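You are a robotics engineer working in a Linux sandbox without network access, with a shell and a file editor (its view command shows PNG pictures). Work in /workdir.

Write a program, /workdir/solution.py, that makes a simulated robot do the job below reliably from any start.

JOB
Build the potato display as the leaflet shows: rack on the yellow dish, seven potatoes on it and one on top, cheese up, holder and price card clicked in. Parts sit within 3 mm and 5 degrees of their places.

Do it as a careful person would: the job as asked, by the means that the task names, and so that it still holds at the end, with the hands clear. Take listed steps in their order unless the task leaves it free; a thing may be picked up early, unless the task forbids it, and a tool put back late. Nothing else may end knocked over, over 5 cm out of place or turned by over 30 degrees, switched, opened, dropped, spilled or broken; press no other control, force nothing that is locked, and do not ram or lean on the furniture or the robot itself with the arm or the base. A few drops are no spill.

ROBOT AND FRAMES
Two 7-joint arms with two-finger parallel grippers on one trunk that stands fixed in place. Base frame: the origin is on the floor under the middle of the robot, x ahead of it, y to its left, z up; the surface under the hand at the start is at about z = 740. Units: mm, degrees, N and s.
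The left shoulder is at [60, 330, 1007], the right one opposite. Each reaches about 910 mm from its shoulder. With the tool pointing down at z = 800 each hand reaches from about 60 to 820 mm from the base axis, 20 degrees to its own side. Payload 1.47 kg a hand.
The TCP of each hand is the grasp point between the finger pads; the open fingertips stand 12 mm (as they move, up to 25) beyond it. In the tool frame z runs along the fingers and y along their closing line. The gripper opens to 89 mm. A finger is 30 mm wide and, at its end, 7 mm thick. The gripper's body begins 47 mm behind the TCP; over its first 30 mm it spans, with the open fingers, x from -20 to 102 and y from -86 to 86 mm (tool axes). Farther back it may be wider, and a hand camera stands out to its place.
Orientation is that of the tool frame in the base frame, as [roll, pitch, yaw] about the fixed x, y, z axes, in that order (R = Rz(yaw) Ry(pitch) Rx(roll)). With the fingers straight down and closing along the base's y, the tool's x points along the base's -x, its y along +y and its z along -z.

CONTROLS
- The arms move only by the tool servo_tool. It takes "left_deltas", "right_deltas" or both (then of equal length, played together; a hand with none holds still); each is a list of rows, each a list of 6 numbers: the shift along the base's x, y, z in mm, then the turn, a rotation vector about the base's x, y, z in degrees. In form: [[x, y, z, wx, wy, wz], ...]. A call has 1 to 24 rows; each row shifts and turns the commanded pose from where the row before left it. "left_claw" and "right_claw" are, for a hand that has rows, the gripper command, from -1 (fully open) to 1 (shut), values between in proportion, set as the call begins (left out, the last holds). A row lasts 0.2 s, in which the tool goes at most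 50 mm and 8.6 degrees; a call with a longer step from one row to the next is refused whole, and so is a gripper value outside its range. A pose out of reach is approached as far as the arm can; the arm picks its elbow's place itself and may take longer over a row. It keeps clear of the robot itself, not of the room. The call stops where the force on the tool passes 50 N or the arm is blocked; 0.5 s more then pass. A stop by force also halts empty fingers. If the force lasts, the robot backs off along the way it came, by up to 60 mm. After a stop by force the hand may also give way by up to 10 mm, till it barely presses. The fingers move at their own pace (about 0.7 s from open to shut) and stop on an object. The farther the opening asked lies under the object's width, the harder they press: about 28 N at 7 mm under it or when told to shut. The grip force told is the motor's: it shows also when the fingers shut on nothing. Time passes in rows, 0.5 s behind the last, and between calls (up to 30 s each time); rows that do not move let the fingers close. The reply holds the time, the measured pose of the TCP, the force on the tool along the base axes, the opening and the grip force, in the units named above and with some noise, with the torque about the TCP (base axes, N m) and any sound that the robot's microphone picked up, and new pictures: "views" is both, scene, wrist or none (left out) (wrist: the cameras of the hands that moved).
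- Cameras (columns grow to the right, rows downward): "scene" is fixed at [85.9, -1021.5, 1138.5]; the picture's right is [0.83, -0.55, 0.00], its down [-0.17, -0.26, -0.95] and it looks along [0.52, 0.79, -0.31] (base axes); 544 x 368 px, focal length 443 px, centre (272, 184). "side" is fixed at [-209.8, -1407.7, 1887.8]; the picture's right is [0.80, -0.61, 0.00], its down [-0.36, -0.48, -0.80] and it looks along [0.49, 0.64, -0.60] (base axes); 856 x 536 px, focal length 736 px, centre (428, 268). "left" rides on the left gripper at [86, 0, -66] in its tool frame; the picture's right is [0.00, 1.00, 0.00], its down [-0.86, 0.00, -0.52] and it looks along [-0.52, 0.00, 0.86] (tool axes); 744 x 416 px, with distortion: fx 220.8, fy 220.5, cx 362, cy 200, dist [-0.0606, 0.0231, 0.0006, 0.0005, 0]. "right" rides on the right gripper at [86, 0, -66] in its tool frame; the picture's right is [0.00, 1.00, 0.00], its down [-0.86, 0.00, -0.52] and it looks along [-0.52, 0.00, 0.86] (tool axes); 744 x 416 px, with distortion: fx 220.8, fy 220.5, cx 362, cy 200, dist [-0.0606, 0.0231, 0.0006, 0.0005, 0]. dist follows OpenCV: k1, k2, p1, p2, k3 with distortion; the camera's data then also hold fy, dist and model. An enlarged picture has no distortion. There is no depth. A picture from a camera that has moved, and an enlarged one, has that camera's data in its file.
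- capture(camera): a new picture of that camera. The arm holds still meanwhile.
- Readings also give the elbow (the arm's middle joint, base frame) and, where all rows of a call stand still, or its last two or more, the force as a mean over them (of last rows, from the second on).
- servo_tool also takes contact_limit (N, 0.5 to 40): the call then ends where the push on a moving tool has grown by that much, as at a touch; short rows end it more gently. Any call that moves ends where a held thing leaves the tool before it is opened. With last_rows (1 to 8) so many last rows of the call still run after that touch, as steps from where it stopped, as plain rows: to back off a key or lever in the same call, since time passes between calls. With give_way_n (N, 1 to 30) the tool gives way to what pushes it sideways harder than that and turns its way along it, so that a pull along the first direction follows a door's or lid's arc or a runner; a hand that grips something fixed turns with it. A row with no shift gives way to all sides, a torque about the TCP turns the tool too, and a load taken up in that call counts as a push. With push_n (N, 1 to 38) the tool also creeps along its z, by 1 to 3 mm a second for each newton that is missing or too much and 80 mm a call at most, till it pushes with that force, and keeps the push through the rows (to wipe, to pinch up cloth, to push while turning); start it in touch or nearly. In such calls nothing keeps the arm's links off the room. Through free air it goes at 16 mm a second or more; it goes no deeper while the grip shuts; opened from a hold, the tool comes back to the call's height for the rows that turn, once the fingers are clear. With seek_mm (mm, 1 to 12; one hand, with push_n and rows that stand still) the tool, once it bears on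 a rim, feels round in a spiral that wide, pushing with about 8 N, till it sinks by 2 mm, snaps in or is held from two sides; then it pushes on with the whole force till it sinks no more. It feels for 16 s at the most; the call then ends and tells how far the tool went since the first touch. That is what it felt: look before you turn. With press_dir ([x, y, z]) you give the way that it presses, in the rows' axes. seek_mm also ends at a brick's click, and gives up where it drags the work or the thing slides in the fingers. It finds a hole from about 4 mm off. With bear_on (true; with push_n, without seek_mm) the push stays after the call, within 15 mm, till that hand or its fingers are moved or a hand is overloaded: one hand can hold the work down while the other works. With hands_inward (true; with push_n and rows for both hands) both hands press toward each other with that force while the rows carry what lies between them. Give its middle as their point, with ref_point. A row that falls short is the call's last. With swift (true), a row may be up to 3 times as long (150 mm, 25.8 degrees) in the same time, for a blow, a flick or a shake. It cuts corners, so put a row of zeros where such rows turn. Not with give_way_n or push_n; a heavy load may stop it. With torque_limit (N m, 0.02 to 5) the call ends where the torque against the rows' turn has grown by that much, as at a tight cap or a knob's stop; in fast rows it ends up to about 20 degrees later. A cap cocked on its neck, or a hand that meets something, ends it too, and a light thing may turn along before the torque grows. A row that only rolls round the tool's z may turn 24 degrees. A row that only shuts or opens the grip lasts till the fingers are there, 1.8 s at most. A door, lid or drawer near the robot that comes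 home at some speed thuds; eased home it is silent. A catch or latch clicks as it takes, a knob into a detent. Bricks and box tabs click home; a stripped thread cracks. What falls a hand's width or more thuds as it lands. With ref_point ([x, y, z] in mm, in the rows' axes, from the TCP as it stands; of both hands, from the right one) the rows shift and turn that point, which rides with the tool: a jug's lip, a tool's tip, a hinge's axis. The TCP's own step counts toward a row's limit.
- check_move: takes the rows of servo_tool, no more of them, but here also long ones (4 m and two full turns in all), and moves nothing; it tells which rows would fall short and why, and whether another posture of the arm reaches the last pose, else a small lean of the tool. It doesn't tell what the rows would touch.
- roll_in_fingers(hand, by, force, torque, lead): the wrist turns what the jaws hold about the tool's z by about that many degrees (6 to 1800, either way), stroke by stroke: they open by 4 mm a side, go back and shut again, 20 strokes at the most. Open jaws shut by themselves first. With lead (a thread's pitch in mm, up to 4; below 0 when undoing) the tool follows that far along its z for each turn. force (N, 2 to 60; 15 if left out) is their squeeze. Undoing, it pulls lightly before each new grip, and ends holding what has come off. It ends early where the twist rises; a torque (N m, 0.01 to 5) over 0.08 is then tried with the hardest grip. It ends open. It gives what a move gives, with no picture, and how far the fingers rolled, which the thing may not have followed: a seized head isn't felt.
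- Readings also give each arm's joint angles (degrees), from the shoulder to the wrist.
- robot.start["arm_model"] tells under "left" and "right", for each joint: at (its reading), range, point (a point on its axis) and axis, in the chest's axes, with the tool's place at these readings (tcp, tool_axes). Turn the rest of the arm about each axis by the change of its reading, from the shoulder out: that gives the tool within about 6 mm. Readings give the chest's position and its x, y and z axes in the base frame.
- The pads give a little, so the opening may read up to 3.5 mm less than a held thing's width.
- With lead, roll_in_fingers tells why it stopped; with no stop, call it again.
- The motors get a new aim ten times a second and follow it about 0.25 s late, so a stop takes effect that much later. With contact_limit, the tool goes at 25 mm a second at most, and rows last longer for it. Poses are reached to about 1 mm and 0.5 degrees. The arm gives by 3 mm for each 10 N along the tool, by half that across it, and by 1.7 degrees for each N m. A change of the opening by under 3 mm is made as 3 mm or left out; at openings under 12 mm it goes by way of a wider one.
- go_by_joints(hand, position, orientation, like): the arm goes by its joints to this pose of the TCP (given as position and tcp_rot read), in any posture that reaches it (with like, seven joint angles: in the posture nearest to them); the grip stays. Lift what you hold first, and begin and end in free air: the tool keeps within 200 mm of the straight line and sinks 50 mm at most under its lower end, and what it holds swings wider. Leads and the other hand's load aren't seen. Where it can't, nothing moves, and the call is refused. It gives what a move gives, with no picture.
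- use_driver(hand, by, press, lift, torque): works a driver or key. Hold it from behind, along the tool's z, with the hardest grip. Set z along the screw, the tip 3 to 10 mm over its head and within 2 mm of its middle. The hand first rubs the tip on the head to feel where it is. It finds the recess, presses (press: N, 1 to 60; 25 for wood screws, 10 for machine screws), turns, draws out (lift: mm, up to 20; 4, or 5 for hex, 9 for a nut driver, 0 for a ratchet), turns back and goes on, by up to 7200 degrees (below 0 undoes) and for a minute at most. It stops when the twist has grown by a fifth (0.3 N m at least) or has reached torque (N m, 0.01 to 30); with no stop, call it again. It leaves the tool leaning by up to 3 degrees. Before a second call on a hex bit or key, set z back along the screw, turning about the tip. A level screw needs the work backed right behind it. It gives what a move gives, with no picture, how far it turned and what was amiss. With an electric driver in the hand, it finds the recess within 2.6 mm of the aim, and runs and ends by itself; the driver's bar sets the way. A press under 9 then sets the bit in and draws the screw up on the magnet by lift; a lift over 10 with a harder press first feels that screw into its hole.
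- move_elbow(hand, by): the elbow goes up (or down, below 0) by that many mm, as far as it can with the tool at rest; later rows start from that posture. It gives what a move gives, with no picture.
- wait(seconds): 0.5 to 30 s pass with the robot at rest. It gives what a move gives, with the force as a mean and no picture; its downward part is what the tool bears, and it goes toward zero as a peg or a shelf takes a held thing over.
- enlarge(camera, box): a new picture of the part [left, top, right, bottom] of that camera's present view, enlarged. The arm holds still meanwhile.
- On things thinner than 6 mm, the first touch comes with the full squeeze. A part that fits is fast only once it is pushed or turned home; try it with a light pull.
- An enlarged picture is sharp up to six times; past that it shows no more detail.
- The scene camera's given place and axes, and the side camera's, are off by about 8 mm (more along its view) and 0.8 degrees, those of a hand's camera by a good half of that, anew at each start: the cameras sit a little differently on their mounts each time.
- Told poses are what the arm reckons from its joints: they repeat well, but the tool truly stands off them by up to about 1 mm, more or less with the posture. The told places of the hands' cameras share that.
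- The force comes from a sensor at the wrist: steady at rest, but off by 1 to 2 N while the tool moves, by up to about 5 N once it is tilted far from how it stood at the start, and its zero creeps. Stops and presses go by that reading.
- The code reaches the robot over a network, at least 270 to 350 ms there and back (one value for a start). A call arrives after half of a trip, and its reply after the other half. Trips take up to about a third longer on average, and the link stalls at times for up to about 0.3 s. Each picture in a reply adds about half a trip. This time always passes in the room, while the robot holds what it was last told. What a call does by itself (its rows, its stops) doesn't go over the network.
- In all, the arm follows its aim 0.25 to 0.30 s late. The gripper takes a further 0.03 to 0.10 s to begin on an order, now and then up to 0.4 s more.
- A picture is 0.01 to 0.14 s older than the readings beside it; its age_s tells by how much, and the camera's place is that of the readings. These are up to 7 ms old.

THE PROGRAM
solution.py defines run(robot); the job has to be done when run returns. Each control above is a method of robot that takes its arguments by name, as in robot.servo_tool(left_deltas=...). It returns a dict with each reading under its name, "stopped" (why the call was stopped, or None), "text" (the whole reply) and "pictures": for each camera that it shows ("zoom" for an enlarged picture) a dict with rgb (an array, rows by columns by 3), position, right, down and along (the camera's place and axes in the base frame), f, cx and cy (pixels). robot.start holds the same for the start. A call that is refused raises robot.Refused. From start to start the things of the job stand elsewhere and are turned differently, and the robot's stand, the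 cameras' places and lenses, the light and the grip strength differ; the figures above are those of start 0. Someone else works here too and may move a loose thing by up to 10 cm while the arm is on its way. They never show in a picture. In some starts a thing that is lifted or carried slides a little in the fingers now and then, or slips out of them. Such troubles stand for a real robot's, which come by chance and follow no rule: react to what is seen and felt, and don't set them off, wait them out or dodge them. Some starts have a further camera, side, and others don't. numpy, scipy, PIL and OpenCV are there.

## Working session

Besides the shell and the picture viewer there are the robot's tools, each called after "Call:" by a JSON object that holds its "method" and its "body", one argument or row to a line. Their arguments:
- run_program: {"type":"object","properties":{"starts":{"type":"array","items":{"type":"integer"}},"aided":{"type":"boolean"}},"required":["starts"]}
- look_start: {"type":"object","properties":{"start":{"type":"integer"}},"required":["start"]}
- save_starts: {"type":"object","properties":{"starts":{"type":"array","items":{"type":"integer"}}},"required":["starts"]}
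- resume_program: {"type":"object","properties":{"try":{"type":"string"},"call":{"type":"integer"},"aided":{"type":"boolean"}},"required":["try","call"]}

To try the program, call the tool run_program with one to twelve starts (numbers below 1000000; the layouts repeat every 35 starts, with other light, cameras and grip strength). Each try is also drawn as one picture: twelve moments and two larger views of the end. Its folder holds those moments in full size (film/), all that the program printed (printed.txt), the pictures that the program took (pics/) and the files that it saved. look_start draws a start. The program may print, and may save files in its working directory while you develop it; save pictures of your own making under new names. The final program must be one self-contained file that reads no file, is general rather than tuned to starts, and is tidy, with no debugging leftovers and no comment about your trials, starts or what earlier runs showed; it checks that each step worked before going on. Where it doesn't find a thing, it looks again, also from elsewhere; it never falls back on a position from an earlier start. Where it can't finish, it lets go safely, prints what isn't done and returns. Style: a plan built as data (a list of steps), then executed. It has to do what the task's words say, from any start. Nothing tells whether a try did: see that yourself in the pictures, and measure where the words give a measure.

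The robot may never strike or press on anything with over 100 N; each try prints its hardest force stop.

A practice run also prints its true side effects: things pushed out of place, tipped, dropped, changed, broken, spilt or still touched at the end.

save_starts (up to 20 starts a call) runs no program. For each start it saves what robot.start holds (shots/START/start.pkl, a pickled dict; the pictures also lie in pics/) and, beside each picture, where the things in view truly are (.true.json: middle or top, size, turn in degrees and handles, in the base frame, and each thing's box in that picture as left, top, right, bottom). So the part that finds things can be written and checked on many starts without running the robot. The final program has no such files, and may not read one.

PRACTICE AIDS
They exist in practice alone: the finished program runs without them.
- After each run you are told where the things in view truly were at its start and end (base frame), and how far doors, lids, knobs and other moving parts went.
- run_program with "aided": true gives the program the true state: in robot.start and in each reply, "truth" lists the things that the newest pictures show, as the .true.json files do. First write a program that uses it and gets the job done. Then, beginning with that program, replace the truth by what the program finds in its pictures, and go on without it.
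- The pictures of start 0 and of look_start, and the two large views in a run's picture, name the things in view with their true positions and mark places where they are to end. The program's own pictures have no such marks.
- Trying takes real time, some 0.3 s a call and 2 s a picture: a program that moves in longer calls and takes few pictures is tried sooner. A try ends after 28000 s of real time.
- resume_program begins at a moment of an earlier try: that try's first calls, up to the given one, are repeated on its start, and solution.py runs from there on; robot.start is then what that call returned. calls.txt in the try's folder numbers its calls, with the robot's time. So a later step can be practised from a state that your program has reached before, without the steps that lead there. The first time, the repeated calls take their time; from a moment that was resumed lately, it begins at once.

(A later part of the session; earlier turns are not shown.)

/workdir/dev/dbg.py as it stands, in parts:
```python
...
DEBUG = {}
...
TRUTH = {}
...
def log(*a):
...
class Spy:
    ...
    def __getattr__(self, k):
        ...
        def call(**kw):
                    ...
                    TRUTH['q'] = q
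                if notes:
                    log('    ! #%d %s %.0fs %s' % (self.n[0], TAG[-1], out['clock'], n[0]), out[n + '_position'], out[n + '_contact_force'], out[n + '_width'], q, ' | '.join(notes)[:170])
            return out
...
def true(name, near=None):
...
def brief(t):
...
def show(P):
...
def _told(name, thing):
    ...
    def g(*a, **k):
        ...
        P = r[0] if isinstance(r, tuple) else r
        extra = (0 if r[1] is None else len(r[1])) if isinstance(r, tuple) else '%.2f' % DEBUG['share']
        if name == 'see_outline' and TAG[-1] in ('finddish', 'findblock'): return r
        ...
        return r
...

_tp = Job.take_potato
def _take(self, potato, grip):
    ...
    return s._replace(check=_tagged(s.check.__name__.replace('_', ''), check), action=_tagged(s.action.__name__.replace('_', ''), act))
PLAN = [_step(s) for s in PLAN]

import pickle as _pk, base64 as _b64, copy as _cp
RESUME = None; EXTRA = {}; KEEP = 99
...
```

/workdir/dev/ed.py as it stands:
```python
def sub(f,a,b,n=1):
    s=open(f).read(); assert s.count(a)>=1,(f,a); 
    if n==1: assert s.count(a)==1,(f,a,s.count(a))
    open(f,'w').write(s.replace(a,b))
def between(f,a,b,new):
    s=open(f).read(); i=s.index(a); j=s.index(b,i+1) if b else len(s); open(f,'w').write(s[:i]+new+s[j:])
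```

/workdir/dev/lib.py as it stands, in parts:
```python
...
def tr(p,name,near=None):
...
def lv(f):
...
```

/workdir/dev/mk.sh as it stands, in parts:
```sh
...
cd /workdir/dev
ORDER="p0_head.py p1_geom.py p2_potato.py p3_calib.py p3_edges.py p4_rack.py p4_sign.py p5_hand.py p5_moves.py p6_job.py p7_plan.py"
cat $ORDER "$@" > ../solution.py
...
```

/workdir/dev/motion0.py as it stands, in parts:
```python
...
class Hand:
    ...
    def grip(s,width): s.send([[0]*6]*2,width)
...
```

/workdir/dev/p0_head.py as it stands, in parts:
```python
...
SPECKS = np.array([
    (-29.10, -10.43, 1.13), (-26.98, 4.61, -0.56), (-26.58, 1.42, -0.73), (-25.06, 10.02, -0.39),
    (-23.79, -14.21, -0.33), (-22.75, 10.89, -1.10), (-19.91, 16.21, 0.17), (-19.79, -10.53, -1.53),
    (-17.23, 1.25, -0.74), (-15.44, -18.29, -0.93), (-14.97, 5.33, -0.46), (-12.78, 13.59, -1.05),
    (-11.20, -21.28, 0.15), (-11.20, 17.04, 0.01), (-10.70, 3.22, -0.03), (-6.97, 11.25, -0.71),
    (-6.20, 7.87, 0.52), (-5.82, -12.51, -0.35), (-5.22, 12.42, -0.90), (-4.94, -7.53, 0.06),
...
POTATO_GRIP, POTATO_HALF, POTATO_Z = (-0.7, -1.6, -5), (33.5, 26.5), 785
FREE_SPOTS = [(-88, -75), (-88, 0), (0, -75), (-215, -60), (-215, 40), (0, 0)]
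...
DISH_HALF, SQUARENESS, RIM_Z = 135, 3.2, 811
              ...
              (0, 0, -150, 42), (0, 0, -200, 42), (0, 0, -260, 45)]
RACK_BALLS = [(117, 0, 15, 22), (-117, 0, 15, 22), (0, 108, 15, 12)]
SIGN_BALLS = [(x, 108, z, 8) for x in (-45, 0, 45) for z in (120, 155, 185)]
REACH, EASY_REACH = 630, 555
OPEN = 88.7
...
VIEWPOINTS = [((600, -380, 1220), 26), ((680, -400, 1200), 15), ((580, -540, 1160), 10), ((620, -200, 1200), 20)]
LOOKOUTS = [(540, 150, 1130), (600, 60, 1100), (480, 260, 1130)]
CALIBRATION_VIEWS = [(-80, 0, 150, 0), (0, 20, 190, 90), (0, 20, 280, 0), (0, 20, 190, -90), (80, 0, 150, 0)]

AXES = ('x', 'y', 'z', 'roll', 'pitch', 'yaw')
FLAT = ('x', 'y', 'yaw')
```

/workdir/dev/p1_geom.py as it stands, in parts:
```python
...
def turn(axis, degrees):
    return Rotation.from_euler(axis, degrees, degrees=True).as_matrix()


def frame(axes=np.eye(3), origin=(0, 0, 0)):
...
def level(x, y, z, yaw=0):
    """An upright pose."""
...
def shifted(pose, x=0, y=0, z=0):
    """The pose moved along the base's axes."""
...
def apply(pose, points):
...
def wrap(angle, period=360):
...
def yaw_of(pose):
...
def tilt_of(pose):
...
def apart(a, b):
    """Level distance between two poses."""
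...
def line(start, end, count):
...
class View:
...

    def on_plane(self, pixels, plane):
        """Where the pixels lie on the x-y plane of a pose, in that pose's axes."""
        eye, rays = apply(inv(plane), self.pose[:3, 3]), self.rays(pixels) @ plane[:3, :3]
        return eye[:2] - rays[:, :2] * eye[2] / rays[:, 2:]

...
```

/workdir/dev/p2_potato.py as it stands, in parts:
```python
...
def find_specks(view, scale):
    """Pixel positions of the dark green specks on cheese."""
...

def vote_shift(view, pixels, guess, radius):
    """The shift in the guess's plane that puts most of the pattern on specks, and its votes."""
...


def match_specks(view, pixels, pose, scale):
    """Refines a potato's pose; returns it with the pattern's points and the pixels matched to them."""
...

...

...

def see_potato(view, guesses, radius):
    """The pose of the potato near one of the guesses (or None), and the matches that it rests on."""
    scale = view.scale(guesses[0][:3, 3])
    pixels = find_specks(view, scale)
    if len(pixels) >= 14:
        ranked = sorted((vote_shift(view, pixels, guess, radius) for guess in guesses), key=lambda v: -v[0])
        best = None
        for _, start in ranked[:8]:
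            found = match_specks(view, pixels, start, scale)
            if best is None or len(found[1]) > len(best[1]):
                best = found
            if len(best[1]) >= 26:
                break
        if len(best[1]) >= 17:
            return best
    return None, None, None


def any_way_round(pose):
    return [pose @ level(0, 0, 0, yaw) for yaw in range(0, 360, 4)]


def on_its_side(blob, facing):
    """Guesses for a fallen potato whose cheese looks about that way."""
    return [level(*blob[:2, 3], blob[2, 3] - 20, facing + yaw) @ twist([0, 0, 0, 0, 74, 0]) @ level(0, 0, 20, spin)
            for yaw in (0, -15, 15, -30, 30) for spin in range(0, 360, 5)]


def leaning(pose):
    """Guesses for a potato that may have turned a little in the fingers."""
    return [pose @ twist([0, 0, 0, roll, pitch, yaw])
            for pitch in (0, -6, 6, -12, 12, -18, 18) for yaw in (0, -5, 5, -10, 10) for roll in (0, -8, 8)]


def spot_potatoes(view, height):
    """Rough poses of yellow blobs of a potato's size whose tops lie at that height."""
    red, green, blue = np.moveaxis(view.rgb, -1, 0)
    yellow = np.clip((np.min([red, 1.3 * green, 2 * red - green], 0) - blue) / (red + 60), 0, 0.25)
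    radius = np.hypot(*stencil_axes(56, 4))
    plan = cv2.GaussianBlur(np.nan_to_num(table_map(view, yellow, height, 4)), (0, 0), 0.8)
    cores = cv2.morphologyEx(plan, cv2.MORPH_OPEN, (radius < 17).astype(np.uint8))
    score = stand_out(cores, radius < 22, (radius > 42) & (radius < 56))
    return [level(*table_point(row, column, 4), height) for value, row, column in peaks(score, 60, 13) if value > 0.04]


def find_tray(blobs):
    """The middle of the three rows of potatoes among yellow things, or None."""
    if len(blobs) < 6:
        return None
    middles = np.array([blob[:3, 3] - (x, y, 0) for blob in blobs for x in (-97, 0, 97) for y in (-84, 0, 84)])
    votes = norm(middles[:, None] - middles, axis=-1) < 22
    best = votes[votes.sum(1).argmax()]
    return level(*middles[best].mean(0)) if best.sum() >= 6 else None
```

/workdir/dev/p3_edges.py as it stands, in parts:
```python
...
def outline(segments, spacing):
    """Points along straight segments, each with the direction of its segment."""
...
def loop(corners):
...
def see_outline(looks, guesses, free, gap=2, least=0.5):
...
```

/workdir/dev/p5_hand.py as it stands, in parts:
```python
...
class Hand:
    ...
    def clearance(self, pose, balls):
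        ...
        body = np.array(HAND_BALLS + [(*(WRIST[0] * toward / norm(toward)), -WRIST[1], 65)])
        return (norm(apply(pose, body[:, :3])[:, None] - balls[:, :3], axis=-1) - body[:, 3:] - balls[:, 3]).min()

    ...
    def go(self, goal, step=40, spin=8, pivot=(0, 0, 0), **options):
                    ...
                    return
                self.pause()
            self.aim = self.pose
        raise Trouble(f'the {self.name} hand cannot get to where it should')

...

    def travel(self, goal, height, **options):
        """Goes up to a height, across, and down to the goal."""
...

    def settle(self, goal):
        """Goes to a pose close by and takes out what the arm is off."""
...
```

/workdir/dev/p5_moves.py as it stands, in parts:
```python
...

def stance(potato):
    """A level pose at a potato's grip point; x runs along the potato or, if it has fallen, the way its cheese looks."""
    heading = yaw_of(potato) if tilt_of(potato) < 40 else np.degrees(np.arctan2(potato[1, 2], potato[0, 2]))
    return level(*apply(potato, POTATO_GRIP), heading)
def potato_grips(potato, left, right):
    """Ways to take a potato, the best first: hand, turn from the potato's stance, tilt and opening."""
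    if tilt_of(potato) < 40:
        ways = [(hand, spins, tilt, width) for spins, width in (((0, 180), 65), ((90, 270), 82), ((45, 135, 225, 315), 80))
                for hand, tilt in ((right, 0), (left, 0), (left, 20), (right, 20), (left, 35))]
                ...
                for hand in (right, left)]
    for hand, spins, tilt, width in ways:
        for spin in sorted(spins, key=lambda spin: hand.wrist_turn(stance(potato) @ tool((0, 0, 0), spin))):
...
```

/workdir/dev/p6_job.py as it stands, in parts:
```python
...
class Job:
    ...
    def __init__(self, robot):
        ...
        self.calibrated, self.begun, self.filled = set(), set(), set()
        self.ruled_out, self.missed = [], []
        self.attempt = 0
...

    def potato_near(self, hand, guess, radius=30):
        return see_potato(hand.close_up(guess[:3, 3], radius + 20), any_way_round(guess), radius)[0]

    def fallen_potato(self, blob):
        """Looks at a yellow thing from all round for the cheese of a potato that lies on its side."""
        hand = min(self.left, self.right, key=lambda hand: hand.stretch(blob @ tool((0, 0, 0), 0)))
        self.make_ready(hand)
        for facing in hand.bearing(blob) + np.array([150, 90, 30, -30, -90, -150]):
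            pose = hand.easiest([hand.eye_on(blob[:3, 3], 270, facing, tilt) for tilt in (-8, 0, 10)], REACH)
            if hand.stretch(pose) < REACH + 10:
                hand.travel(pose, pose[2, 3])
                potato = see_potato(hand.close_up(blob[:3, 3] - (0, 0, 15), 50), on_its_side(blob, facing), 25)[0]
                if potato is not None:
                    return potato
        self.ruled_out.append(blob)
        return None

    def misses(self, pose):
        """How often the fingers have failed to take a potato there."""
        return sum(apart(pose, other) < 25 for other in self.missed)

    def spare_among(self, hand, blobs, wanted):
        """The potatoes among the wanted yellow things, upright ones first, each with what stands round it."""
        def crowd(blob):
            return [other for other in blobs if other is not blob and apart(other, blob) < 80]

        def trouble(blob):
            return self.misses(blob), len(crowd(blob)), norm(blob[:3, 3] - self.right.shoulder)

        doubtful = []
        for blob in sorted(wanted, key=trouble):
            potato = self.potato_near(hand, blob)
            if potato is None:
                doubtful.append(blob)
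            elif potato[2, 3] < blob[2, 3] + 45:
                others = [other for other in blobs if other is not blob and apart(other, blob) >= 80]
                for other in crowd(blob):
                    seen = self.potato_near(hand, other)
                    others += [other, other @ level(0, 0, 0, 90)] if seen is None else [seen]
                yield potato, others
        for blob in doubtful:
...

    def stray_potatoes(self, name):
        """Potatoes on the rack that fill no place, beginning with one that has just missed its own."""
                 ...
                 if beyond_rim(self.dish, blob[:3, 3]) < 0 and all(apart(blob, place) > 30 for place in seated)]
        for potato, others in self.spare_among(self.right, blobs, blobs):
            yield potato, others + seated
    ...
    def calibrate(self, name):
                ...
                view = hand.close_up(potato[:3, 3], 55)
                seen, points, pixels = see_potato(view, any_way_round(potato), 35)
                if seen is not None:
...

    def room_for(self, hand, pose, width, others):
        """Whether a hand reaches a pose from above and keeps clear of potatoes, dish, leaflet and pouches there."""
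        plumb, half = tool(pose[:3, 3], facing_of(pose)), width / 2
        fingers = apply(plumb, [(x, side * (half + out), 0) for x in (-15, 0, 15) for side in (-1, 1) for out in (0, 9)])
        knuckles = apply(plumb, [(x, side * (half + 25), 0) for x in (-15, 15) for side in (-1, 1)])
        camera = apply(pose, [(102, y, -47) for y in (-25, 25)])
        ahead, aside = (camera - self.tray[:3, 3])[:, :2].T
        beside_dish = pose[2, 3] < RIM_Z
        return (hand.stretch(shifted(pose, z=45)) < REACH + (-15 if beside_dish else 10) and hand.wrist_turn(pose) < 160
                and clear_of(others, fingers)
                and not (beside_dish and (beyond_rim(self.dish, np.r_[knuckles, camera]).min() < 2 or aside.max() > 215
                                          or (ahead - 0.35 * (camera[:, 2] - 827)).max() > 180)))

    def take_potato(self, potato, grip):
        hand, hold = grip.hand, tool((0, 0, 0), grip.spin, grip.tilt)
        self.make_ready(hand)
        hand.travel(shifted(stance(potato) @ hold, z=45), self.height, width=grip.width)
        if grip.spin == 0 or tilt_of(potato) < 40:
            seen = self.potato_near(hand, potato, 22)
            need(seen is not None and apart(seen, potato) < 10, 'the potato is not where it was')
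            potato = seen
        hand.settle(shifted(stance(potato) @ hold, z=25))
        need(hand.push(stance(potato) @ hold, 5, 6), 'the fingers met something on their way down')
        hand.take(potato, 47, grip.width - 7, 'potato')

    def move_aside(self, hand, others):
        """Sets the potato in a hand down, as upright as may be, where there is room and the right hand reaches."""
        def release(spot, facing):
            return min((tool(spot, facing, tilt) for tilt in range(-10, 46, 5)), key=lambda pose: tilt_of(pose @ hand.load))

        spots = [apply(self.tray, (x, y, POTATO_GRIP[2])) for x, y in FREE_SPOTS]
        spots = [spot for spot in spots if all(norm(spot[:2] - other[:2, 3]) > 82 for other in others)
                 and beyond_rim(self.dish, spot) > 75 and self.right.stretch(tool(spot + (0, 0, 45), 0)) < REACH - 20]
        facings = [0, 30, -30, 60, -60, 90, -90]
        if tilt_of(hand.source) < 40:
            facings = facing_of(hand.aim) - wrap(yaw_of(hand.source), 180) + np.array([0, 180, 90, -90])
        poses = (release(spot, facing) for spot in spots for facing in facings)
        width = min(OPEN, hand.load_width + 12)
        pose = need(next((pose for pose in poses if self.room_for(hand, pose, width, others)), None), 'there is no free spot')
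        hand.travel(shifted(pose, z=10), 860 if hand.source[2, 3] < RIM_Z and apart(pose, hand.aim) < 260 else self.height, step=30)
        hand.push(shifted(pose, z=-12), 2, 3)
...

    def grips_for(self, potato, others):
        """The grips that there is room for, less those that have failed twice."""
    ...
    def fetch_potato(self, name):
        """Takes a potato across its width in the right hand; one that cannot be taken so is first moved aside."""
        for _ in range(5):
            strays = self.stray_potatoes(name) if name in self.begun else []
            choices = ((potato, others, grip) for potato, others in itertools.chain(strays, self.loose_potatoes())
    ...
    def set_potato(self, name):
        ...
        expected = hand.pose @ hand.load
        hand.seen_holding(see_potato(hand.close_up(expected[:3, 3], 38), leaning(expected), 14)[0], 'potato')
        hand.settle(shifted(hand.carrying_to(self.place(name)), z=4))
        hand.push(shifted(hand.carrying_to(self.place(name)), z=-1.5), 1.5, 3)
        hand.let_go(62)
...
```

View /tmp/s.png

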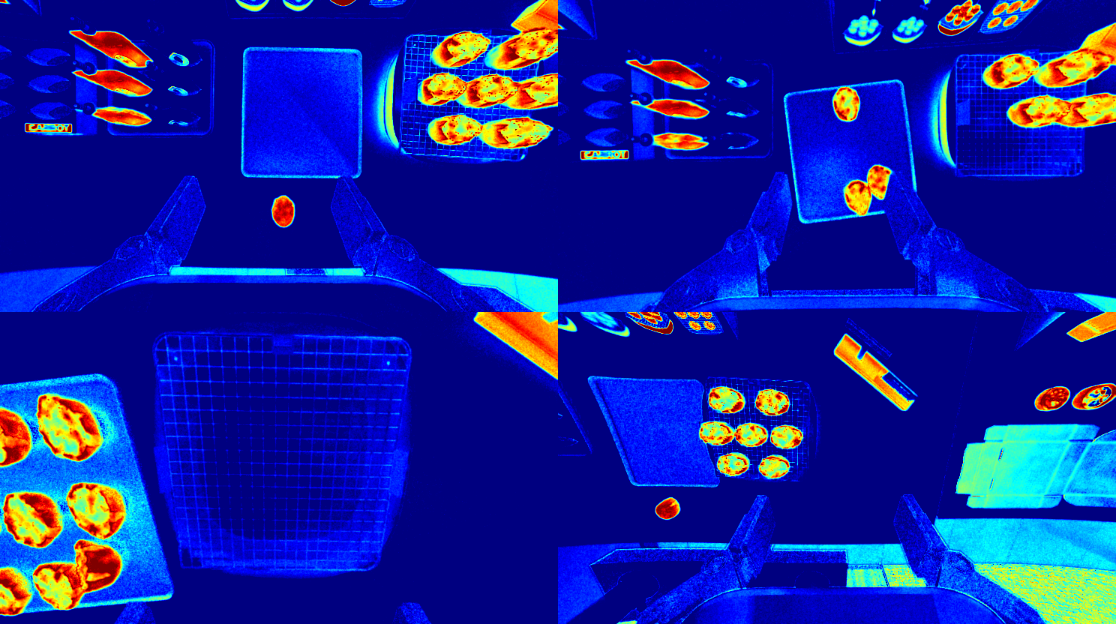

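```bash
cd /workdir/dev; cp -r /workdir/dev /tmp/dev_023; cat > /tmp/e.py <<'EOF'
from ed import *
between('p2_potato.py', 'def vote_shift(', 'def match_specks(', '''def vote_shift(view, rays, guess, radius):
    """The shift in the guess's plane that puts most of the pattern on specks, and its votes."""
    bins = 2 * int(radius) + 1
    cells = np.rint(view.on_plane(rays, guess)[:, None] - SPECKS[:, :2]).reshape(-1, 2) + bins // 2
    cells = cells[((cells >= 0) & (cells < bins)).all(1)].astype(int)
    votes = np.bincount(cells @ (bins, 1), minlength=bins ** 2).reshape(bins, bins).astype(np.float32)
    votes = cv2.GaussianBlur(votes, (0, 0), 0.8, borderType=cv2.BORDER_CONSTANT)
    x, y = np.unravel_index(votes.argmax(), votes.shape)
    return votes.max(), shifted(guess, *guess[:3, :2] @ (x - bins // 2, y - bins // 2))


''')
sub('p1_geom.py', '''    def on_plane(self, pixels, plane):
        """Where the pixels lie on the x-y plane of a pose, in that pose's axes."""
        eye, rays = apply(inv(plane), self.pose[:3, 3]), self.rays(pixels) @ plane[:3, :3]
''', '''    def on_plane(self, rays, plane):
        """Where rays from the camera meet the x-y plane of a pose, in that pose's axes."""
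        eye, rays = apply(inv(plane), self.pose[:3, 3]), rays @ plane[:3, :3]
''')
sub('p1_geom.py', '''    return Rotation.from_euler(axis, degrees, degrees=True).as_matrix()
''', '''    return cv2.Rodrigues(np.radians(degrees) * np.eye(3)['xyz'.index(axis)])[0]
''')
between('p2_potato.py', 'def see_potato(', 'def leaning(', '''def see_potato(view, guesses, radius):
    """The pose of the potato near one of the guesses (or None), and the matches that it rests on.

    The guesses come in batches, the likeliest first; a batch is only tried while no good match is found."""
    best, scale = (None, [], None), None
    for batch in guesses:
        if scale is None:
            scale = view.scale(batch[0][:3, 3])
            pixels = find_specks(view, scale)
        if len(pixels) < 14:
            break
        rays = view.rays(pixels)
        for _, start in sorted((vote_shift(view, rays, guess, radius) for guess in batch), key=lambda v: -v[0])[:10]:
            best = max(best, match_specks(view, pixels, start, scale), key=lambda match: len(match[1]))
            if len(best[1]) >= 26:
                return best
    return best if len(best[1]) >= 17 else (None, None, None)


def any_way_round(pose):
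    return [pose @ level(0, 0, 0, yaw) for yaw in range(0, 360, 4)]


def tipped(blob, tilt, headings):
    """Guesses for a potato that has tipped by that much, its cheese looking one of those ways."""
    middle = blob[:3, 3] - (0, 0, 20)
    return [guess for heading in headings
            for guess in any_way_round(frame(turn('z', heading) @ turn('y', tilt), middle) @ level(0, 0, 20))]


def any_way_up(pose):
    """Batches of guesses for a potato whose cheese shows from above."""
    yield any_way_round(pose)
    for tilt in (41, 22, 60):
        yield tipped(pose, tilt, range(0, 360, 20))


''')
between('p2_potato.py', 'def spot_potatoes(', 'def find_tray(', '''def spot_potatoes(view, height):
    """Rough poses of yellow or brown things as thick as a potato whose tops lie at that height."""
    cast = np.median(view.rgb / (view.rgb.mean(-1, keepdims=True) + 1), (0, 1))
    red, green, blue = np.moveaxis(view.rgb / cast, -1, 0)
    tint = (np.min([red, 1.6 * green, 2.5 * red - 1.5 * green], 0) - blue) / (red + 40)
    mask = cv2.GaussianBlur(np.nan_to_num(table_map(view, tint, height - 12, 2)), (0, 0), 1.5) > 0.2
    depth = cv2.GaussianBlur(2 * cv2.distanceTransform(mask.astype(np.uint8), cv2.DIST_L2, 5), (0, 0), 2)
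    return [level(*table_point(row, column, 2), height) for value, row, column in peaks(depth, 60, 23) if value > 11]


def see_face_down(view, blob):
    """A potato that shows only its skin, as four poses that each lean a little another way; or none."""
    angle = np.radians(np.arange(0, 360, 6))
    rim = outline(loop(np.c_[np.c_[np.cos(angle), np.sin(angle)] * POTATO_HALF, 0 * angle]), 50)
    guesses = nearby(shifted(blob, z=-28), x=(12, 3), y=(12, 3), yaw=(90, 10))
    pose = see_outline([(view, rim, woodiness)], guesses, FLAT, gap=3, least=0.12)
    return [] if pose is None else [pose @ level(0, 0, 7, yaw) @ frame(turn('y', 175)) for yaw in (90, 270, 0, 180)]


''')
EOF
./py /tmp/e.py; cat > /tmp/a.py <<'EOF'
from lib import *
import collections
miss=[];false=[];err=[];n=0;per=collections.defaultdict(list)
for f in sorted(glob.glob('../runs/02[123]*/*fetchpotato_lw.json')+glob.glob('../runs/01[578]*/*fetchpotato_lw.json')+glob.glob('../runs/0[12][5783]*/001*_lw.json'))[::2]:
    p,v=lv(f[:-5]); T=[t for t in p['truth'] if t['name']=='cheese potato' and t['centre'][2]<790]
    B=np.array([b[:2,3] for b in spot_potatoes(v,POTATO_Z)])
    A=[t for t in p['truth'] if t['name']=='cheese potato']
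    tray=tr(p,'dark baking tray')
    for t in T:
        d=norm(B-t['centre'][:2],axis=1).min(); n+=1
        if d>14: miss.append((f[8:-5],t['centre'],t['tilt'],int(d)))
        else: err.append(d)
    if tray:
      for b in B:
        r=b-tray['centre'][:2]
        if -340<r[0]<200 and -160<r[1]<220 and min([norm(b-t['centre'][:2]) for t in A]+[999])>25: false.append((f[8:-5],r.astype(int).tolist()))
print(n,len(miss),np.percentile(err,[50,95,100]))
for m in miss[:40]: print(m)
print(len(false)); print(false[:20])
EOF
./py /tmp/a.py
```

```text
858 95 [ 4.    9.85 13.93]
('015_start5/001_calibrate_lw', [563.0, 249.0, 764.0], 0, 15)
('017_start1/001_calibrate_lw', [625.0, 239.0, 764.0], 0, 23)
('017_start1/050_fetchpotato_lw', [625.0, 239.0, 764.0], 0, 21)
('017_start5/047_fetchpotato_lw', [463.0, 255.0, 764.0], 0, 17)
('017_start5/047_fetchpotato_lw', [563.0, 249.0, 764.0], 0, 21)
('017_start5/047_fetchpotato_lw', [641.0, 65.0, 764.0], 0, 17)
('017_start5/047_fetchpotato_lw', [652.0, 153.0, 764.0], 0, 16)
('017_start5/057_fetchpotato_lw', [463.0, 255.0, 764.0], 0, 17)
('017_start5/057_fetchpotato_lw', [563.0, 249.0, 764.0], 0, 21)
('017_start5/067_fetchpotato_lw', [563.0, 249.0, 764.0], 0, 190)
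('017_start5/067_fetchpotato_lw', [652.0, 153.0, 764.0], 0, 199)
('018_start40/065_fetchpotato_lw', [463.0, 255.0, 764.0], 0, 21)
('018_start40/075_fetchpotato_lw', [463.0, 255.0, 764.0], 0, 21)
('018_start42/027_fetchpotato_lw', [612.0, 269.0, 764.0], 0, 22)
('018_start42/041_fetchpotato_lw', [513.0, 263.0, 764.0], 0, 14)
('018_start42/041_fetchpotato_lw', [616.0, 97.0, 764.0], 0, 22)
('018_start42/041_fetchpotato_lw', [612.0, 179.0, 764.0], 0, 96)
('018_start42/041_fetchpotato_lw', [612.0, 269.0, 764.0], 0, 22)
('018_start42/041_fetchpotato_lw', [712.0, 95.0, 764.0], 0, 17)
('018_start42/041_fetchpotato_lw', [712.0, 185.0, 764.0], 0, 107)
('018_start42/051_fetchpotato_lw', [612.0, 269.0, 764.0], 0, 21)
('018_start42/051_fetchpotato_lw', [712.0, 95.0, 764.0], 0, 15)
('018_start42/051_fetchpotato_lw', [712.0, 185.0, 764.0], 0, 25)
('018_start42/061_fetchpotato_lw', [612.0, 269.0, 764.0], 0, 21)
('018_start42/061_fetchpotato_lw', [712.0, 95.0, 764.0], 0, 17)
('018_start42/061_fetchpotato_lw', [712.0, 185.0, 764.0], 0, 27)
('018_start42/071_fetchpotato_lw', [612.0, 269.0, 764.0], 0, 22)
('018_start42/081_fetchpotato_lw', [612.0, 269.0, 764.0], 0, 23)
('018_start52/001_calibrate_lw', [622.0, 250.0, 764.0], 0, 22)
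('018_start52/001_calibrate_lw', [712.0, 155.0, 764.0], 0, 22)
('018_start52/038_fetchpotato_lw', [522.0, 255.0, 764.0], 0, 83)
('018_start52/038_fetchpotato_lw', [607.0, 78.0, 764.0], 0, 129)
('018_start52/038_fetchpotato_lw', [612.0, 161.0, 764.0], 0, 94)
('018_start52/038_fetchpotato_lw', [622.0, 250.0, 764.0], 0, 130)
('018_start52/038_fetchpotato_lw', [702.0, 66.0, 764.0], 0, 156)
('018_start52/038_fetchpotato_lw', [712.0, 155.0, 764.0], 0, 194)
('018_start52/054_fetchpotato_lw', [622.0, 250.0, 764.0], 0, 22)
('018_start52/054_fetchpotato_lw', [702.0, 66.0, 764.0], 0, 14)
('018_start52/054_fetchpotato_lw', [712.0, 155.0, 764.0], 0, 24)
('018_start52/066_fetchpotato_lw', [622.0, 250.0, 764.0], 0, 22)
10
[('017_start1/001_calibrate_lw', [21, 102]), ('017_start5/047_fetchpotato_lw', [129, -8]), ('018_start42/051_fetchpotato_lw', [123, 13]), ('018_start42/061_fetchpotato_lw', [125, 13]), ('018_start52/001_calibrate_lw', [-13, 74]), ('018_start52/078_fetchpotato_lw', [-15, 80]), ('021_start53/043_fetchpotato_lw', [128, -6]), ('023_start81/001_calibrate_lw', [25, 105]), ('023_start81/035_fetchpotato_lw', [125, 13]), ('023_start89/071_fetchpotato_lw', [128, 9])]
```

```bash
cd /workdir/dev; cat > /tmp/b.py <<'EOF'
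from lib import *
def tint(view,k):
    rgb = view.rgb / np.median(view.rgb / (view.rgb.mean(-1, keepdims=True) + 1), (0, 1))
    red, green, blue = np.moveaxis(rgb, -1, 0)
    return (np.min([red, 1.6 * green, 2.5 * red - 1.5 * green], 0) - blue) / (red + k)*(150+k)/190
ims=[]
for f in ['018_start52/038_fetchpotato_lw','018_start42/041_fetchpotato_lw','017_start5/067_fetchpotato_lw']:
    p,v=lv('../runs/'+f)
    row=[v.rgb.astype('u1')]+[cv2.applyColorMap((np.clip(tint(v,k),0,0.5)*510).astype('u1'),cv2.COLORMAP_JET)[...,::-1] for k in (40,200)]
    ims.append(np.hstack([r[20:290,170:600] for r in row]))
Image.fromarray(np.vstack(ims)).save('/tmp/s.png')
EOF
./py /tmp/b.py
```

```text
(no output)
```

View /tmp/s.png

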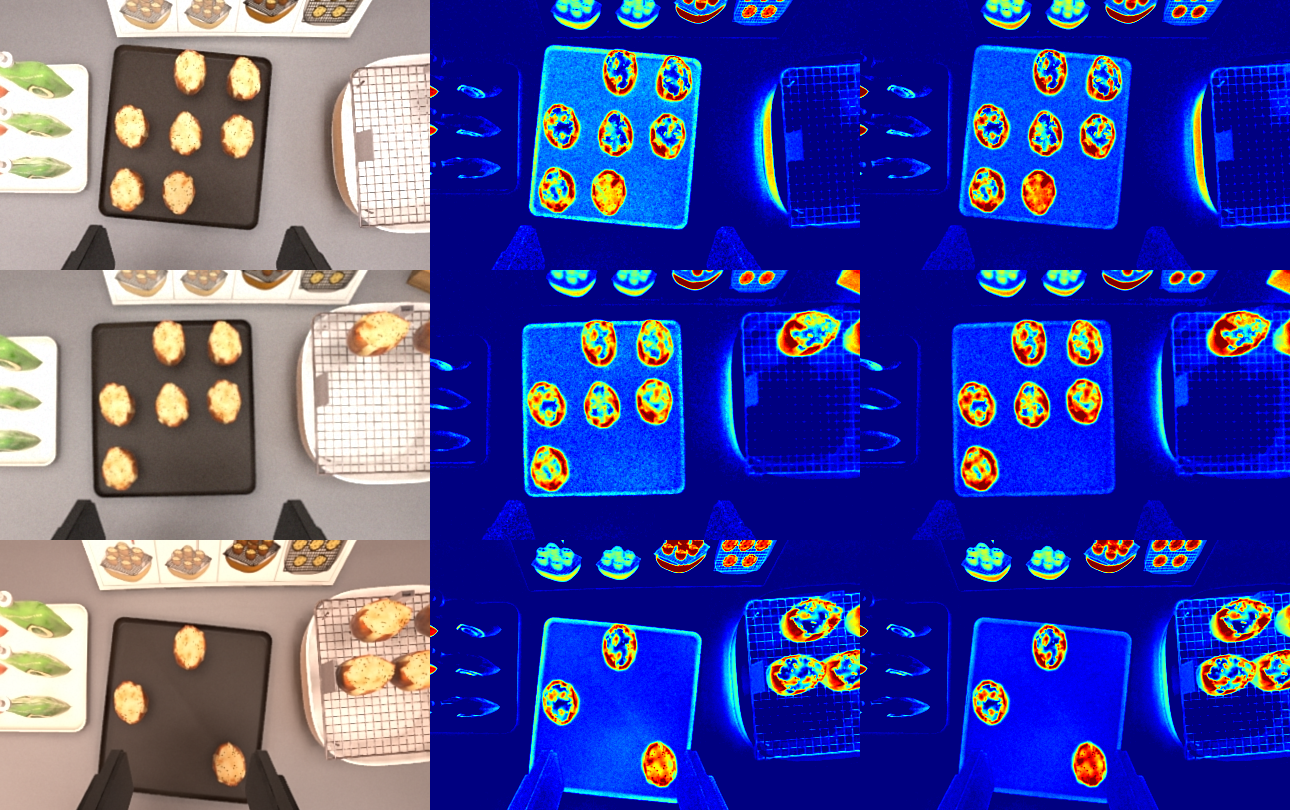

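```bash
cd /workdir/dev; cat > /tmp/e.py <<'EOF'
from ed import *
between('p2_potato.py', '    tint = (np.min(', '    return [level(*table_point(row, column, 2)', '''    tint = (np.min([red, 1.6 * green, 1.5 * red - 0.5 * green], 0) - blue) / (red + 110)
    mask = cv2.GaussianBlur(np.nan_to_num(table_map(view, tint, height - 12, 2)), (0, 0), 1.5) > 0.13
    mask = cv2.morphologyEx(mask.astype(np.uint8), cv2.MORPH_CLOSE, (np.hypot(*stencil_axes(8, 2)) < 9).astype(np.uint8))
    depth = cv2.GaussianBlur(2 * cv2.distanceTransform(mask, cv2.DIST_L2, 5), (0, 0), 2)
''')
EOF
./py /tmp/e.py; ./py /tmp/a.py
```

```text
858 25 [ 4.    8.94 14.  ]
('017_start5/047_fetchpotato_lw', [463.0, 255.0, 764.0], 0, 17)
('017_start5/057_fetchpotato_lw', [463.0, 255.0, 764.0], 0, 16)
('018_start40/065_fetchpotato_lw', [463.0, 255.0, 764.0], 0, 21)
('018_start40/075_fetchpotato_lw', [463.0, 255.0, 764.0], 0, 21)
('018_start53/001_calibrate_lw', [453.0, 13.0, 764.0], 0, 20)
('021_start53/029_fetchpotato_lw', [336.0, -39.0, 760.0], 0, 128)
('021_start53/043_fetchpotato_lw', [453.0, 13.0, 764.0], 0, 14)
('021_start53/043_fetchpotato_lw', [336.0, -39.0, 760.0], 0, 128)
('021_start53/059_fetchpotato_lw', [453.0, 13.0, 764.0], 0, 14)
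('021_start53/059_fetchpotato_lw', [336.0, -39.0, 760.0], 0, 128)
('022_start53/001_fetchpotato_lw', [336.0, -39.0, 760.0], 0, 126)
('022_start53/012_fetchpotato_lw', [453.0, 13.0, 764.0], 0, 14)
('022_start53/012_fetchpotato_lw', [336.0, -39.0, 760.0], 0, 128)
('022_start53/026_fetchpotato_lw', [336.0, -39.0, 760.0], 0, 128)
('022_start53/042_fetchpotato_lw', [453.0, 13.0, 764.0], 0, 14)
('022_start53/042_fetchpotato_lw', [336.0, -39.0, 760.0], 0, 128)
('022_start53/056_fetchpotato_lw', [336.0, -39.0, 760.0], 0, 144)
('022_start53/076_fetchpotato_lw', [336.0, -39.0, 760.0], 0, 22)
('023_start72/106_fetchpotato_lw', [408.0, 16.0, 760.0], 0, 193)
('023_start72/173_fetchpotato_lw', [393.0, 120.0, 760.0], 180, 16)
('023_start72/286_fetchpotato_lw', [393.0, 120.0, 760.0], 180, 17)
('023_start72/335_fetchpotato_lw', [393.0, 120.0, 760.0], 180, 14)
('023_start78/109_fetchpotato_lw', [318.0, -51.0, 760.0], 0, 171)
('023_start78/115_fetchpotato_lw', [317.0, -53.0, 760.0], 0, 179)
('023_start78/127_fetchpotato_lw', [318.0, -53.0, 760.0], 0, 172)
24
[('017_start1/001_calibrate_lw', [195, -24]), ('017_start1/030_fetchpotato_lw', [195, -28]), ('017_start1/040_fetchpotato_lw', [195, -28]), ('017_start1/050_fetchpotato_lw', [195, -28]), ('017_start1/060_fetchpotato_lw', [195, -28]), ('017_start1/070_fetchpotato_lw', [193, -28]), ('017_start1/080_fetchpotato_lw', [193, -28]), ('017_start1/102_fetchpotato_lw', [193, -28]), ('017_start7/060_fetchpotato_lw', [199, 39]), ('018_start52/001_calibrate_lw', [199, -40]), ('023_start81/035_fetchpotato_lw', [195, 17]), ('023_start81/035_fetchpotato_lw', [191, -85]), ('023_start81/050_fetchpotato_lw', [197, 19]), ('023_start81/050_fetchpotato_lw', [191, -85]), ('023_start81/060_fetchpotato_lw', [197, 19]), ('023_start81/060_fetchpotato_lw', [191,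 -85]), ('023_start81/070_fetchpotato_lw', [195, 17]), ('023_start81/070_fetchpotato_lw', [191, -83]), ('023_start81/080_fetchpotato_lw', [195, 17]), ('023_start81/080_fetchpotato_lw', [191, -85])]
```

```bash
cd /workdir/dev; cat > /tmp/e.py <<'EOF'
from ed import *
sub('p0_head.py', "LOOKOUTS = [(540, 150, 1130), (600, 60, 1100), (480, 260, 1130)]\n", """LOOKOUTS = [(540, 150, 1130), (600, 60, 1100), (480, 260, 1130)]
TRAY_VIEWS = [(-45, 0, 430), (-170, -90, 400), (-130, 90, 400)]
""")
sub('p0_head.py', "RACK_BALLS =", "CAMERA_CORNERS = [(102, -25, -47), (102, 25, -47)]\nRACK_BALLS =")
sub('p2_potato.py', "    return [pose @ twist([0, 0, 0, roll, pitch, yaw])\n            for pitch in (0, -6, 6, -12, 12, -18, 18) for yaw in (0, -5, 5, -10, 10) for roll in (0, -8, 8)]",
"""    return nearby(pose, roll=(8, 8), pitch=(18, 6), yaw=(10, 5))""")
# hand
sub('p5_hand.py', "- body[:, 3:] - balls[:, 3]).min()", "- body[:, 3:] - balls[:, 3]).min()")
sub('p5_hand.py', '''                self.pause()
            self.aim = self.pose
        raise''', '''                need(norm(self.read('contact_force')) < 15, f'the {self.name} hand has met something')
                self.pause()
            self.aim = self.pose
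        raise''')
between('p5_hand.py', '    def travel(', '    def settle(', '''    def drawn_in(self, pose, way):
        """A pose brought that much nearer to the shoulder."""
        return shifted(pose, *turn('z', self.bearing(pose)) @ (-way, 0, 0))

    def travel(self, goal, height, **options):
        """Goes up to a height, across, and down to the goal; nearer the shoulder where the straight way is out of reach."""
        self.rise(height, step=25)
        over = self.under(goal, height)
        excess = max(map(self.stretch, self.path(over, 40, 8, (0, 0, 0)))) - REACH - 12
        for pose in [self.drawn_in(self.aim, excess + 5), self.drawn_in(over, excess + 5), over] if excess > 0 else [over]:
            self.go(pose, **options)
        if self.aim[2, 3] > goal[2, 3]:
            self.go(goal, step=25)

    def withdraw(self, height):
        """Draws back along the fingers and up to a height, coming in toward the shoulder where reach asks for it."""
        back = self.aim @ level(0, 0, -30 if self.aim[2, 3] < height else 0)
        for pose in (back, shifted(back, z=max(0, height - back[2, 3]))):
            self.go(self.easiest([self.drawn_in(pose, way) for way in range(0, 150, 5)], REACH), step=15)

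''')
# moves
sub('p5_moves.py', "heading = yaw_of(potato) if tilt_of(potato) < 40 else", "heading = yaw_of(potato) if stands(potato) else")
sub('p5_moves.py', "def stance(potato):", '''def stands(potato):
    return tilt_of(potato) < 30


def stance(potato):''')
between('p5_moves.py', "    if tilt_of(potato) < 40:\n        ways", "    for hand, spins, tilt, width in ways:", '''    if stands(potato):
        ways = [(hand, spins, tilt, width) for spins, width in (((0, 180), 65), ((90, 270), 82), ((45, 135, 225, 315), 80))
                for hand, tilt in ((right, 0), (left, 0), (left, 20), (right, 20), (left, 35))]
    else:
        holds = [(0, -10), (0, 10), (180, 0), (180, 25)] if tilt_of(potato) < 120 else [(0, -20)]
        ways = [(hand, (spin,), tilt, 86) for spin, tilt in holds for hand in (right, left)]
''')
# job
sub('p6_job.py', "self.ruled_out, self.missed = [], []", "self.clutter, self.missed = [], []")
between('p6_job.py', '    def potato_near(', '    def stray_potatoes(', '''    def potato_near(self, hand, guess, radius=30):
        return see_potato(hand.close_up(guess[:3, 3], radius + 20), any_way_up(guess), radius)[0]

    def near_leaflet(self, points):
        """Whether any of the points comes near the leaflet that leans behind the tray."""
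        return (points[:, 0] - self.tray[0, 3] - 0.35 * (points[:, 2] - 827)).max() > 180

    def fallen_potato(self, hand, blob):
        """The ways that a yellow thing may lie: on its side if its cheese shows from any side, else face down."""
        for facing in hand.bearing(blob) + np.array([150, 90, 30, -30, -90, -150]):
            poses = [hand.eye_on(blob[:3, 3], 270, facing, tilt) for tilt in (-8, 0, 10, 20)]
            poses = [pose for pose in poses if hand.stretch(pose) < REACH and not self.near_leaflet(apply(pose, CAMERA_CORNERS))]
            if poses:
                hand.travel(poses[0], poses[0][2, 3])
                guesses = (tipped(blob, tilt, facing + np.arange(-45, 46, 15)) for tilt in (74, 90, 50))
                potato = see_potato(hand.close_up(blob[:3, 3] - (0, 0, 15), 50), guesses, 25)[0]
                if potato is not None:
                    return [potato]
        hand.travel(hand.eye_over(blob[:3, 3], 230), self.height)
        return see_face_down(hand.close_up(blob[:3, 3] - (0, 0, 28), 60), blob)

    def misses(self, pose):
        """How often the fingers have failed to take a potato there."""
        return sum(apart(pose, other) < 25 for other in self.missed)

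    def neighbours(self, hand, blob, blobs):
        """What lies round a yellow thing; those close by are measured, or else taken to fill a circle."""
        others = []
        for other in (other for other in blobs if other is not blob):
            seen = self.potato_near(hand, other) if apart(other, blob) < 80 else other
            others += [seen] if seen is not None and tilt_of(seen) < 15 else [other, other @ level(0, 0, 0, 90)]
        return others

    def spare_among(self, hand, blobs, wanted):
        """The potatoes among the wanted yellow things, the easy ones first, each with what lies round it."""
        def bother(blob):
            return self.misses(blob), sum(apart(other, blob) < 80 for other in blobs), norm(blob[:3, 3] - self.right.shoulder)

        doubtful = []
        for blob in sorted(wanted, key=bother):
            potato = self.potato_near(hand, blob)
            if potato is None or not stands(potato):
                doubtful.append(blob)
            elif potato[2, 3] < blob[2, 3] + 45:
                yield potato, self.neighbours(hand, blob, blobs)
        for blob in doubtful:
            hand = min(self.left, self.right, key=lambda hand: hand.stretch(blob @ tool((0, 0, 0), 0)))
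            self.make_ready(hand)
            ways = self.fallen_potato(hand, blob)
            others = self.neighbours(hand, blob, blobs) if ways else []
            yield from ((potato, others) for potato in ways)

    def yellow_things(self, hand, eye, tilt):
        """What may be potatoes beside the dish, as seen from one viewpoint."""
        self.make_ready(hand)
        hand.travel(hand.eye_at(eye, 0, tilt), self.height, width=OPEN)
        return [blob for blob in spot_potatoes(hand.picture(), POTATO_Z)
                if norm(blob[:2, 3] - eye[:2]) < 380 and not self.behind_dish(blob, eye)
                and (self.block is None or apart(blob, self.block) > 135)]

    def behind_dish(self, blob, eye):
        """Whether the line of sight to a yellow thing meets the dish or what lies on it."""
        if self.dish is None:
            return False
        part = (RIM_Z + 45 - blob[2, 3]) / (eye[2] - blob[2, 3])
        return beyond_rim(self.dish, line(blob[:3, 3], blob[:3, 3] + part * (eye - blob[:3, 3]), 4)).min() < 5

    def tray_known(self):
        return self.tray is not None

    def look_for_tray(self):
        blobs = self.yellow_things(self.left, LOOKOUTS[self.attempt % len(LOOKOUTS)], 31)
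        self.tray = need(find_tray([blob for blob in blobs if 300 < blob[0, 3] < 790]), 'the potatoes are not to be seen')

    def loose_potatoes(self):
        """Potatoes beside the dish, from one viewpoint after another."""
        def in_bounds(blob):
            x, y = blob[:2, 3] - self.tray[:2, 3]
            return -345 < x < 170 and -560 < y < 220

        views = [(self.left, apply(self.tray, eye), 18) for eye in TRAY_VIEWS] + [(self.right, *view) for view in VIEWPOINTS]
        for count, (hand, eye, tilt) in enumerate(views):
            blobs = list(filter(in_bounds, self.yellow_things(hand, eye, tilt)))
            self.clutter = blobs + (self.clutter if count else [])
            yield from self.spare_among(hand, blobs, blobs)

''')
sub('p6_job.py', "see_potato(view, any_way_round(potato), 35)", "see_potato(view, [any_way_round(potato)], 35)")
sub('p6_job.py', "leaning(expected), 14)", "[leaning(expected)], 14)")
sub('p6_job.py', '''    def spare_among(self, hand, blobs, wanted):
        """The potatoes among the wanted yellow things,''', '''    def spare_among(self, hand, blobs):
        """The potatoes among yellow things,''')
sub('p6_job.py', "sorted(wanted, key=bother)", "sorted(blobs, key=bother)")
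sub('p6_job.py', "self.spare_among(hand, blobs, blobs)", "self.spare_among(hand, blobs)")
sub('p6_job.py', "self.spare_among(self.right, blobs, blobs)", "self.spare_among(self.right, blobs)")
between('p6_job.py', '    def room_for(', '    def grips_for(', '''    def room_for(self, hand, pose, width, others):
        """Whether a hand reaches a pose from above and keeps clear of potatoes, dish, leaflet and pouches there."""
        plumb, half, beside_dish = tool(pose[:3, 3], facing_of(pose)), width / 2, pose[2, 3] < RIM_Z
        fingers = apply(plumb, [(x, side * (half + out), 0) for x in (-15, 0, 15) for side in (-1, 1) for out in (0, 9)])
        knuckles = apply(plumb, [(x, side * (half + 25), 0) for x in (-15, 15) for side in (-1, 1)])
        camera = apply(pose, CAMERA_CORNERS)
        balls = ([(*apply(other, (0, 0, -20)), 32) for other in others + list(map(self.place, self.filled))]
                 + [(*point, 0) for point in apply(self.dish, DISH[::4, :3])])
        hemmed_in = beside_dish and (beyond_rim(self.dish, np.r_[knuckles, camera]).min() < 2 or self.near_leaflet(camera)
                                     or camera[:, 1].max() > self.tray[1, 3] + 215)
        return (hand.stretch(shifted(pose, z=45)) < REACH + (-15 if beside_dish else 10) and hand.wrist_turn(pose) < 160
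                and clear_of(others, fingers) and hand.clearance(pose, np.array(balls)) > -12 and not hemmed_in)

    def take_potato(self, potato, grip):
        hand, hold = grip.hand, tool((0, 0, 0), grip.spin, grip.tilt)
        self.make_ready(hand)
        hand.travel(shifted(stance(potato) @ hold, z=55), self.height, width=grip.width)
        if stands(potato) or (grip.spin == 0 and tilt_of(potato) < 120):
            seen = see_potato(hand.close_up(potato[:3, 3], 42), [leaning(potato)], 22)[0]
            need(seen is not None and apart(seen, potato) < 10, 'the potato is not where it was')
            potato = seen
        hand.settle(shifted(stance(potato) @ hold, z=25 if stands(potato) else 45))
        need(hand.push(stance(potato) @ hold, 5, 6), 'the fingers met something on their way down')
        hand.take(potato, 47, grip.width - 7, 'potato')

    def move_aside(self, hand, others):
        """Sets the potato in a hand down, as upright as may be, where there is room and the right hand reaches."""
        def release(spot, facing):
            poses = (tool(spot, facing, tilt) for tilt in range(-10, 46 if tilt_of(hand.source) < 120 else 61, 5))
            return min(poses, key=lambda pose: tilt_of(pose @ hand.load))

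        others = others + [blob for blob in self.clutter if apart(blob, hand.source) > 30]
        facings = [0, 30, -30, 60, -60, 90, -90]
        if stands(hand.source):
            facings = facing_of(hand.aim) - wrap(yaw_of(hand.source), 180) + np.array([0, 180, 90, -90])
        width = min(OPEN, hand.load_width + 12)
        for spot in (apply(self.tray, (x, y, POTATO_GRIP[2])) for x, y in FREE_SPOTS):
            free = (all(norm(spot[:2] - other[:2, 3]) > 82 for other in others) and beyond_rim(self.dish, spot) > 75
                    and self.right.stretch(tool(spot + (0, 0, 45), 0)) < REACH - 20)
            poses = (release(spot, facing) for facing in facings if free)
            pose = next((pose for pose in poses if self.room_for(hand, pose, width, others)), None)
            if pose is not None:
                short = hand.source[2, 3] < RIM_Z and apart(pose, hand.aim) < 260 and stands(hand.source)
                hand.travel(shifted(pose, z=55), 860 if short else self.height - 20, step=30)
                hand.push(shifted(pose, z=-16), 5, 3)
                need(hand.holds, 'the potato has left the fingers')
                if hand.pose[2, 3] < pose[2, 3] + 10:
                    hand.let_go(width)
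                    return hand.go(shifted(hand.aim, z=45), step=15)
        raise Trouble('there is no free spot')

''')
sub('p6_job.py', '''        for _ in range(5):
            strays''', '''        for _ in range(10):
            strays''')
sub('p6_job.py', '''        hand.settle(shifted(hand.carrying_to(self.place(name)), z=4))
''', '''        need(hand.push(shifted(hand.carrying_to(self.place(name)), z=10), 5, 4), 'something lies in the potato\\'s way')
        hand.settle(shifted(hand.carrying_to(self.place(name)), z=4))
''')
sub('p7_plan.py', "PLAN = [\n", "PLAN = [\n    Step('potatoes found', Job.tray_known, Job.look_for_tray),\n")
sub('dbg.py', "if notes:\n", "notes = [n for n in notes if not n.startswith('stops so far')]\n                if notes:\n")
sub('dbg.py', "extra = (0 if r[1] is None", "extra = (0 if r[1] is None")
sub('dbg.py', "_tp = Job.take_potato", """_fd = see_face_down
def see_face_down(*a):
    r = _fd(*a); log('    FACEDOWN', TRUTH.get('pic'), show(r[0]) if r else None, '%.2f' % DEBUG['share'], brief(true('cheese potato', a[1][:3, 3]))); return r
_tp = Job.take_potato""")
EOF
./py /tmp/e.py; ./mk.sh dbg.py; cat > /tmp/a.py <<'EOF'
from lib import *
import re
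# tilted potatoes seen from above, and old upright ones
t0=time.time()
for f,xy in [('023_start78/116_fetchpotato_lz',(472,52)),('023_start78/117_fetchpotato_lz',(472,52)),('023_start78/119_fetchpotato_lz',(472,52)),('022_start53/003_fetchpotato_lz',(563,121))]:
    try: p,v=lv('../runs/'+f)
    except Exception as e: print(e); continue
    t=time.time(); r=see_potato(v,any_way_up(level(*xy,785)),30); print(f,show(r[0]),None if r[1] is None else len(r[1]),brief(tr(p,'cheese potato',np.array(xy))),'%.1fs'%(time.time()-t))
for f in ['023_start72/211_fetchpotato_lz','023_start72/220_fetchpotato_lz','023_start72/283_fetchpotato_lz']:
    p,v=lv('../runs/'+f); b=level(398,118,785)
    t=time.time(); r=see_potato(v,any_way_up(b),30); W=see_face_down(v,b); print(f,show(r[0]),[show(stance(w)) for w in W],brief(tr(p,'cheese potato',b[:2,3])),'%.1fs'%(time.time()-t))
EOF
./py /tmp/a.py
```

```text
1892 ../solution.py
023_start78/116_fetchpotato_lz None None ([462.0, 38.0, 765.0], 177.0, 42) 0.9s
023_start78/117_fetchpotato_lz None None ([462.0, 38.0, 765.0], 177.0, 42) 0.7s
023_start78/119_fetchpotato_lz (464.3 48.5 782.0 yaw -179.0 tilt 42.4) 32 ([462.0, 38.0, 765.0], 177.0, 42) 0.6s
022_start53/003_fetchpotato_lz (560.6 132.0 781.8 yaw -162.3 tilt 41.5) 39 ([563.0, 121.0, 765.0], -164.0, 41) 0.5s
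023_start72/211_fetchpotato_lz None ['(394.9 118.3 769.0 yaw 85.6 tilt 0.0)', '(391.6 118.0 769.0 yaw -94.4 tilt 0.0)', '(393.4 116.5 769.0 yaw -4.4 tilt 0.0)', '(393.1 119.8 769.0 yaw 175.6 tilt 0.0)'] ([393.0, 120.0, 760.0], -175.0, 180) 0.1s
023_start72/220_fetchpotato_lz None ['(391.9 120.5 769.0 yaw 86.6 tilt 0.0)', '(388.7 120.2 769.0 yaw -93.4 tilt 0.0)', '(390.5 118.8 769.0 yaw -3.4 tilt 0.0)', '(390.1 122.0 769.0 yaw 176.6 tilt 0.0)'] ([393.0, 120.0, 760.0], -175.0, 180) 0.1s
023_start72/283_fetchpotato_lz None ['(394.8 118.1 769.0 yaw 86.1 tilt 0.0)', '(391.6 117.8 769.0 yaw -93.9 tilt 0.0)', '(393.3 116.4 769.0 yaw -3.9 tilt 0.0)', '(393.0 119.6 769.0 yaw 176.1 tilt 0.0)'] ([393.0, 120.0, 760.0], -175.0, 180) 0.1s
```

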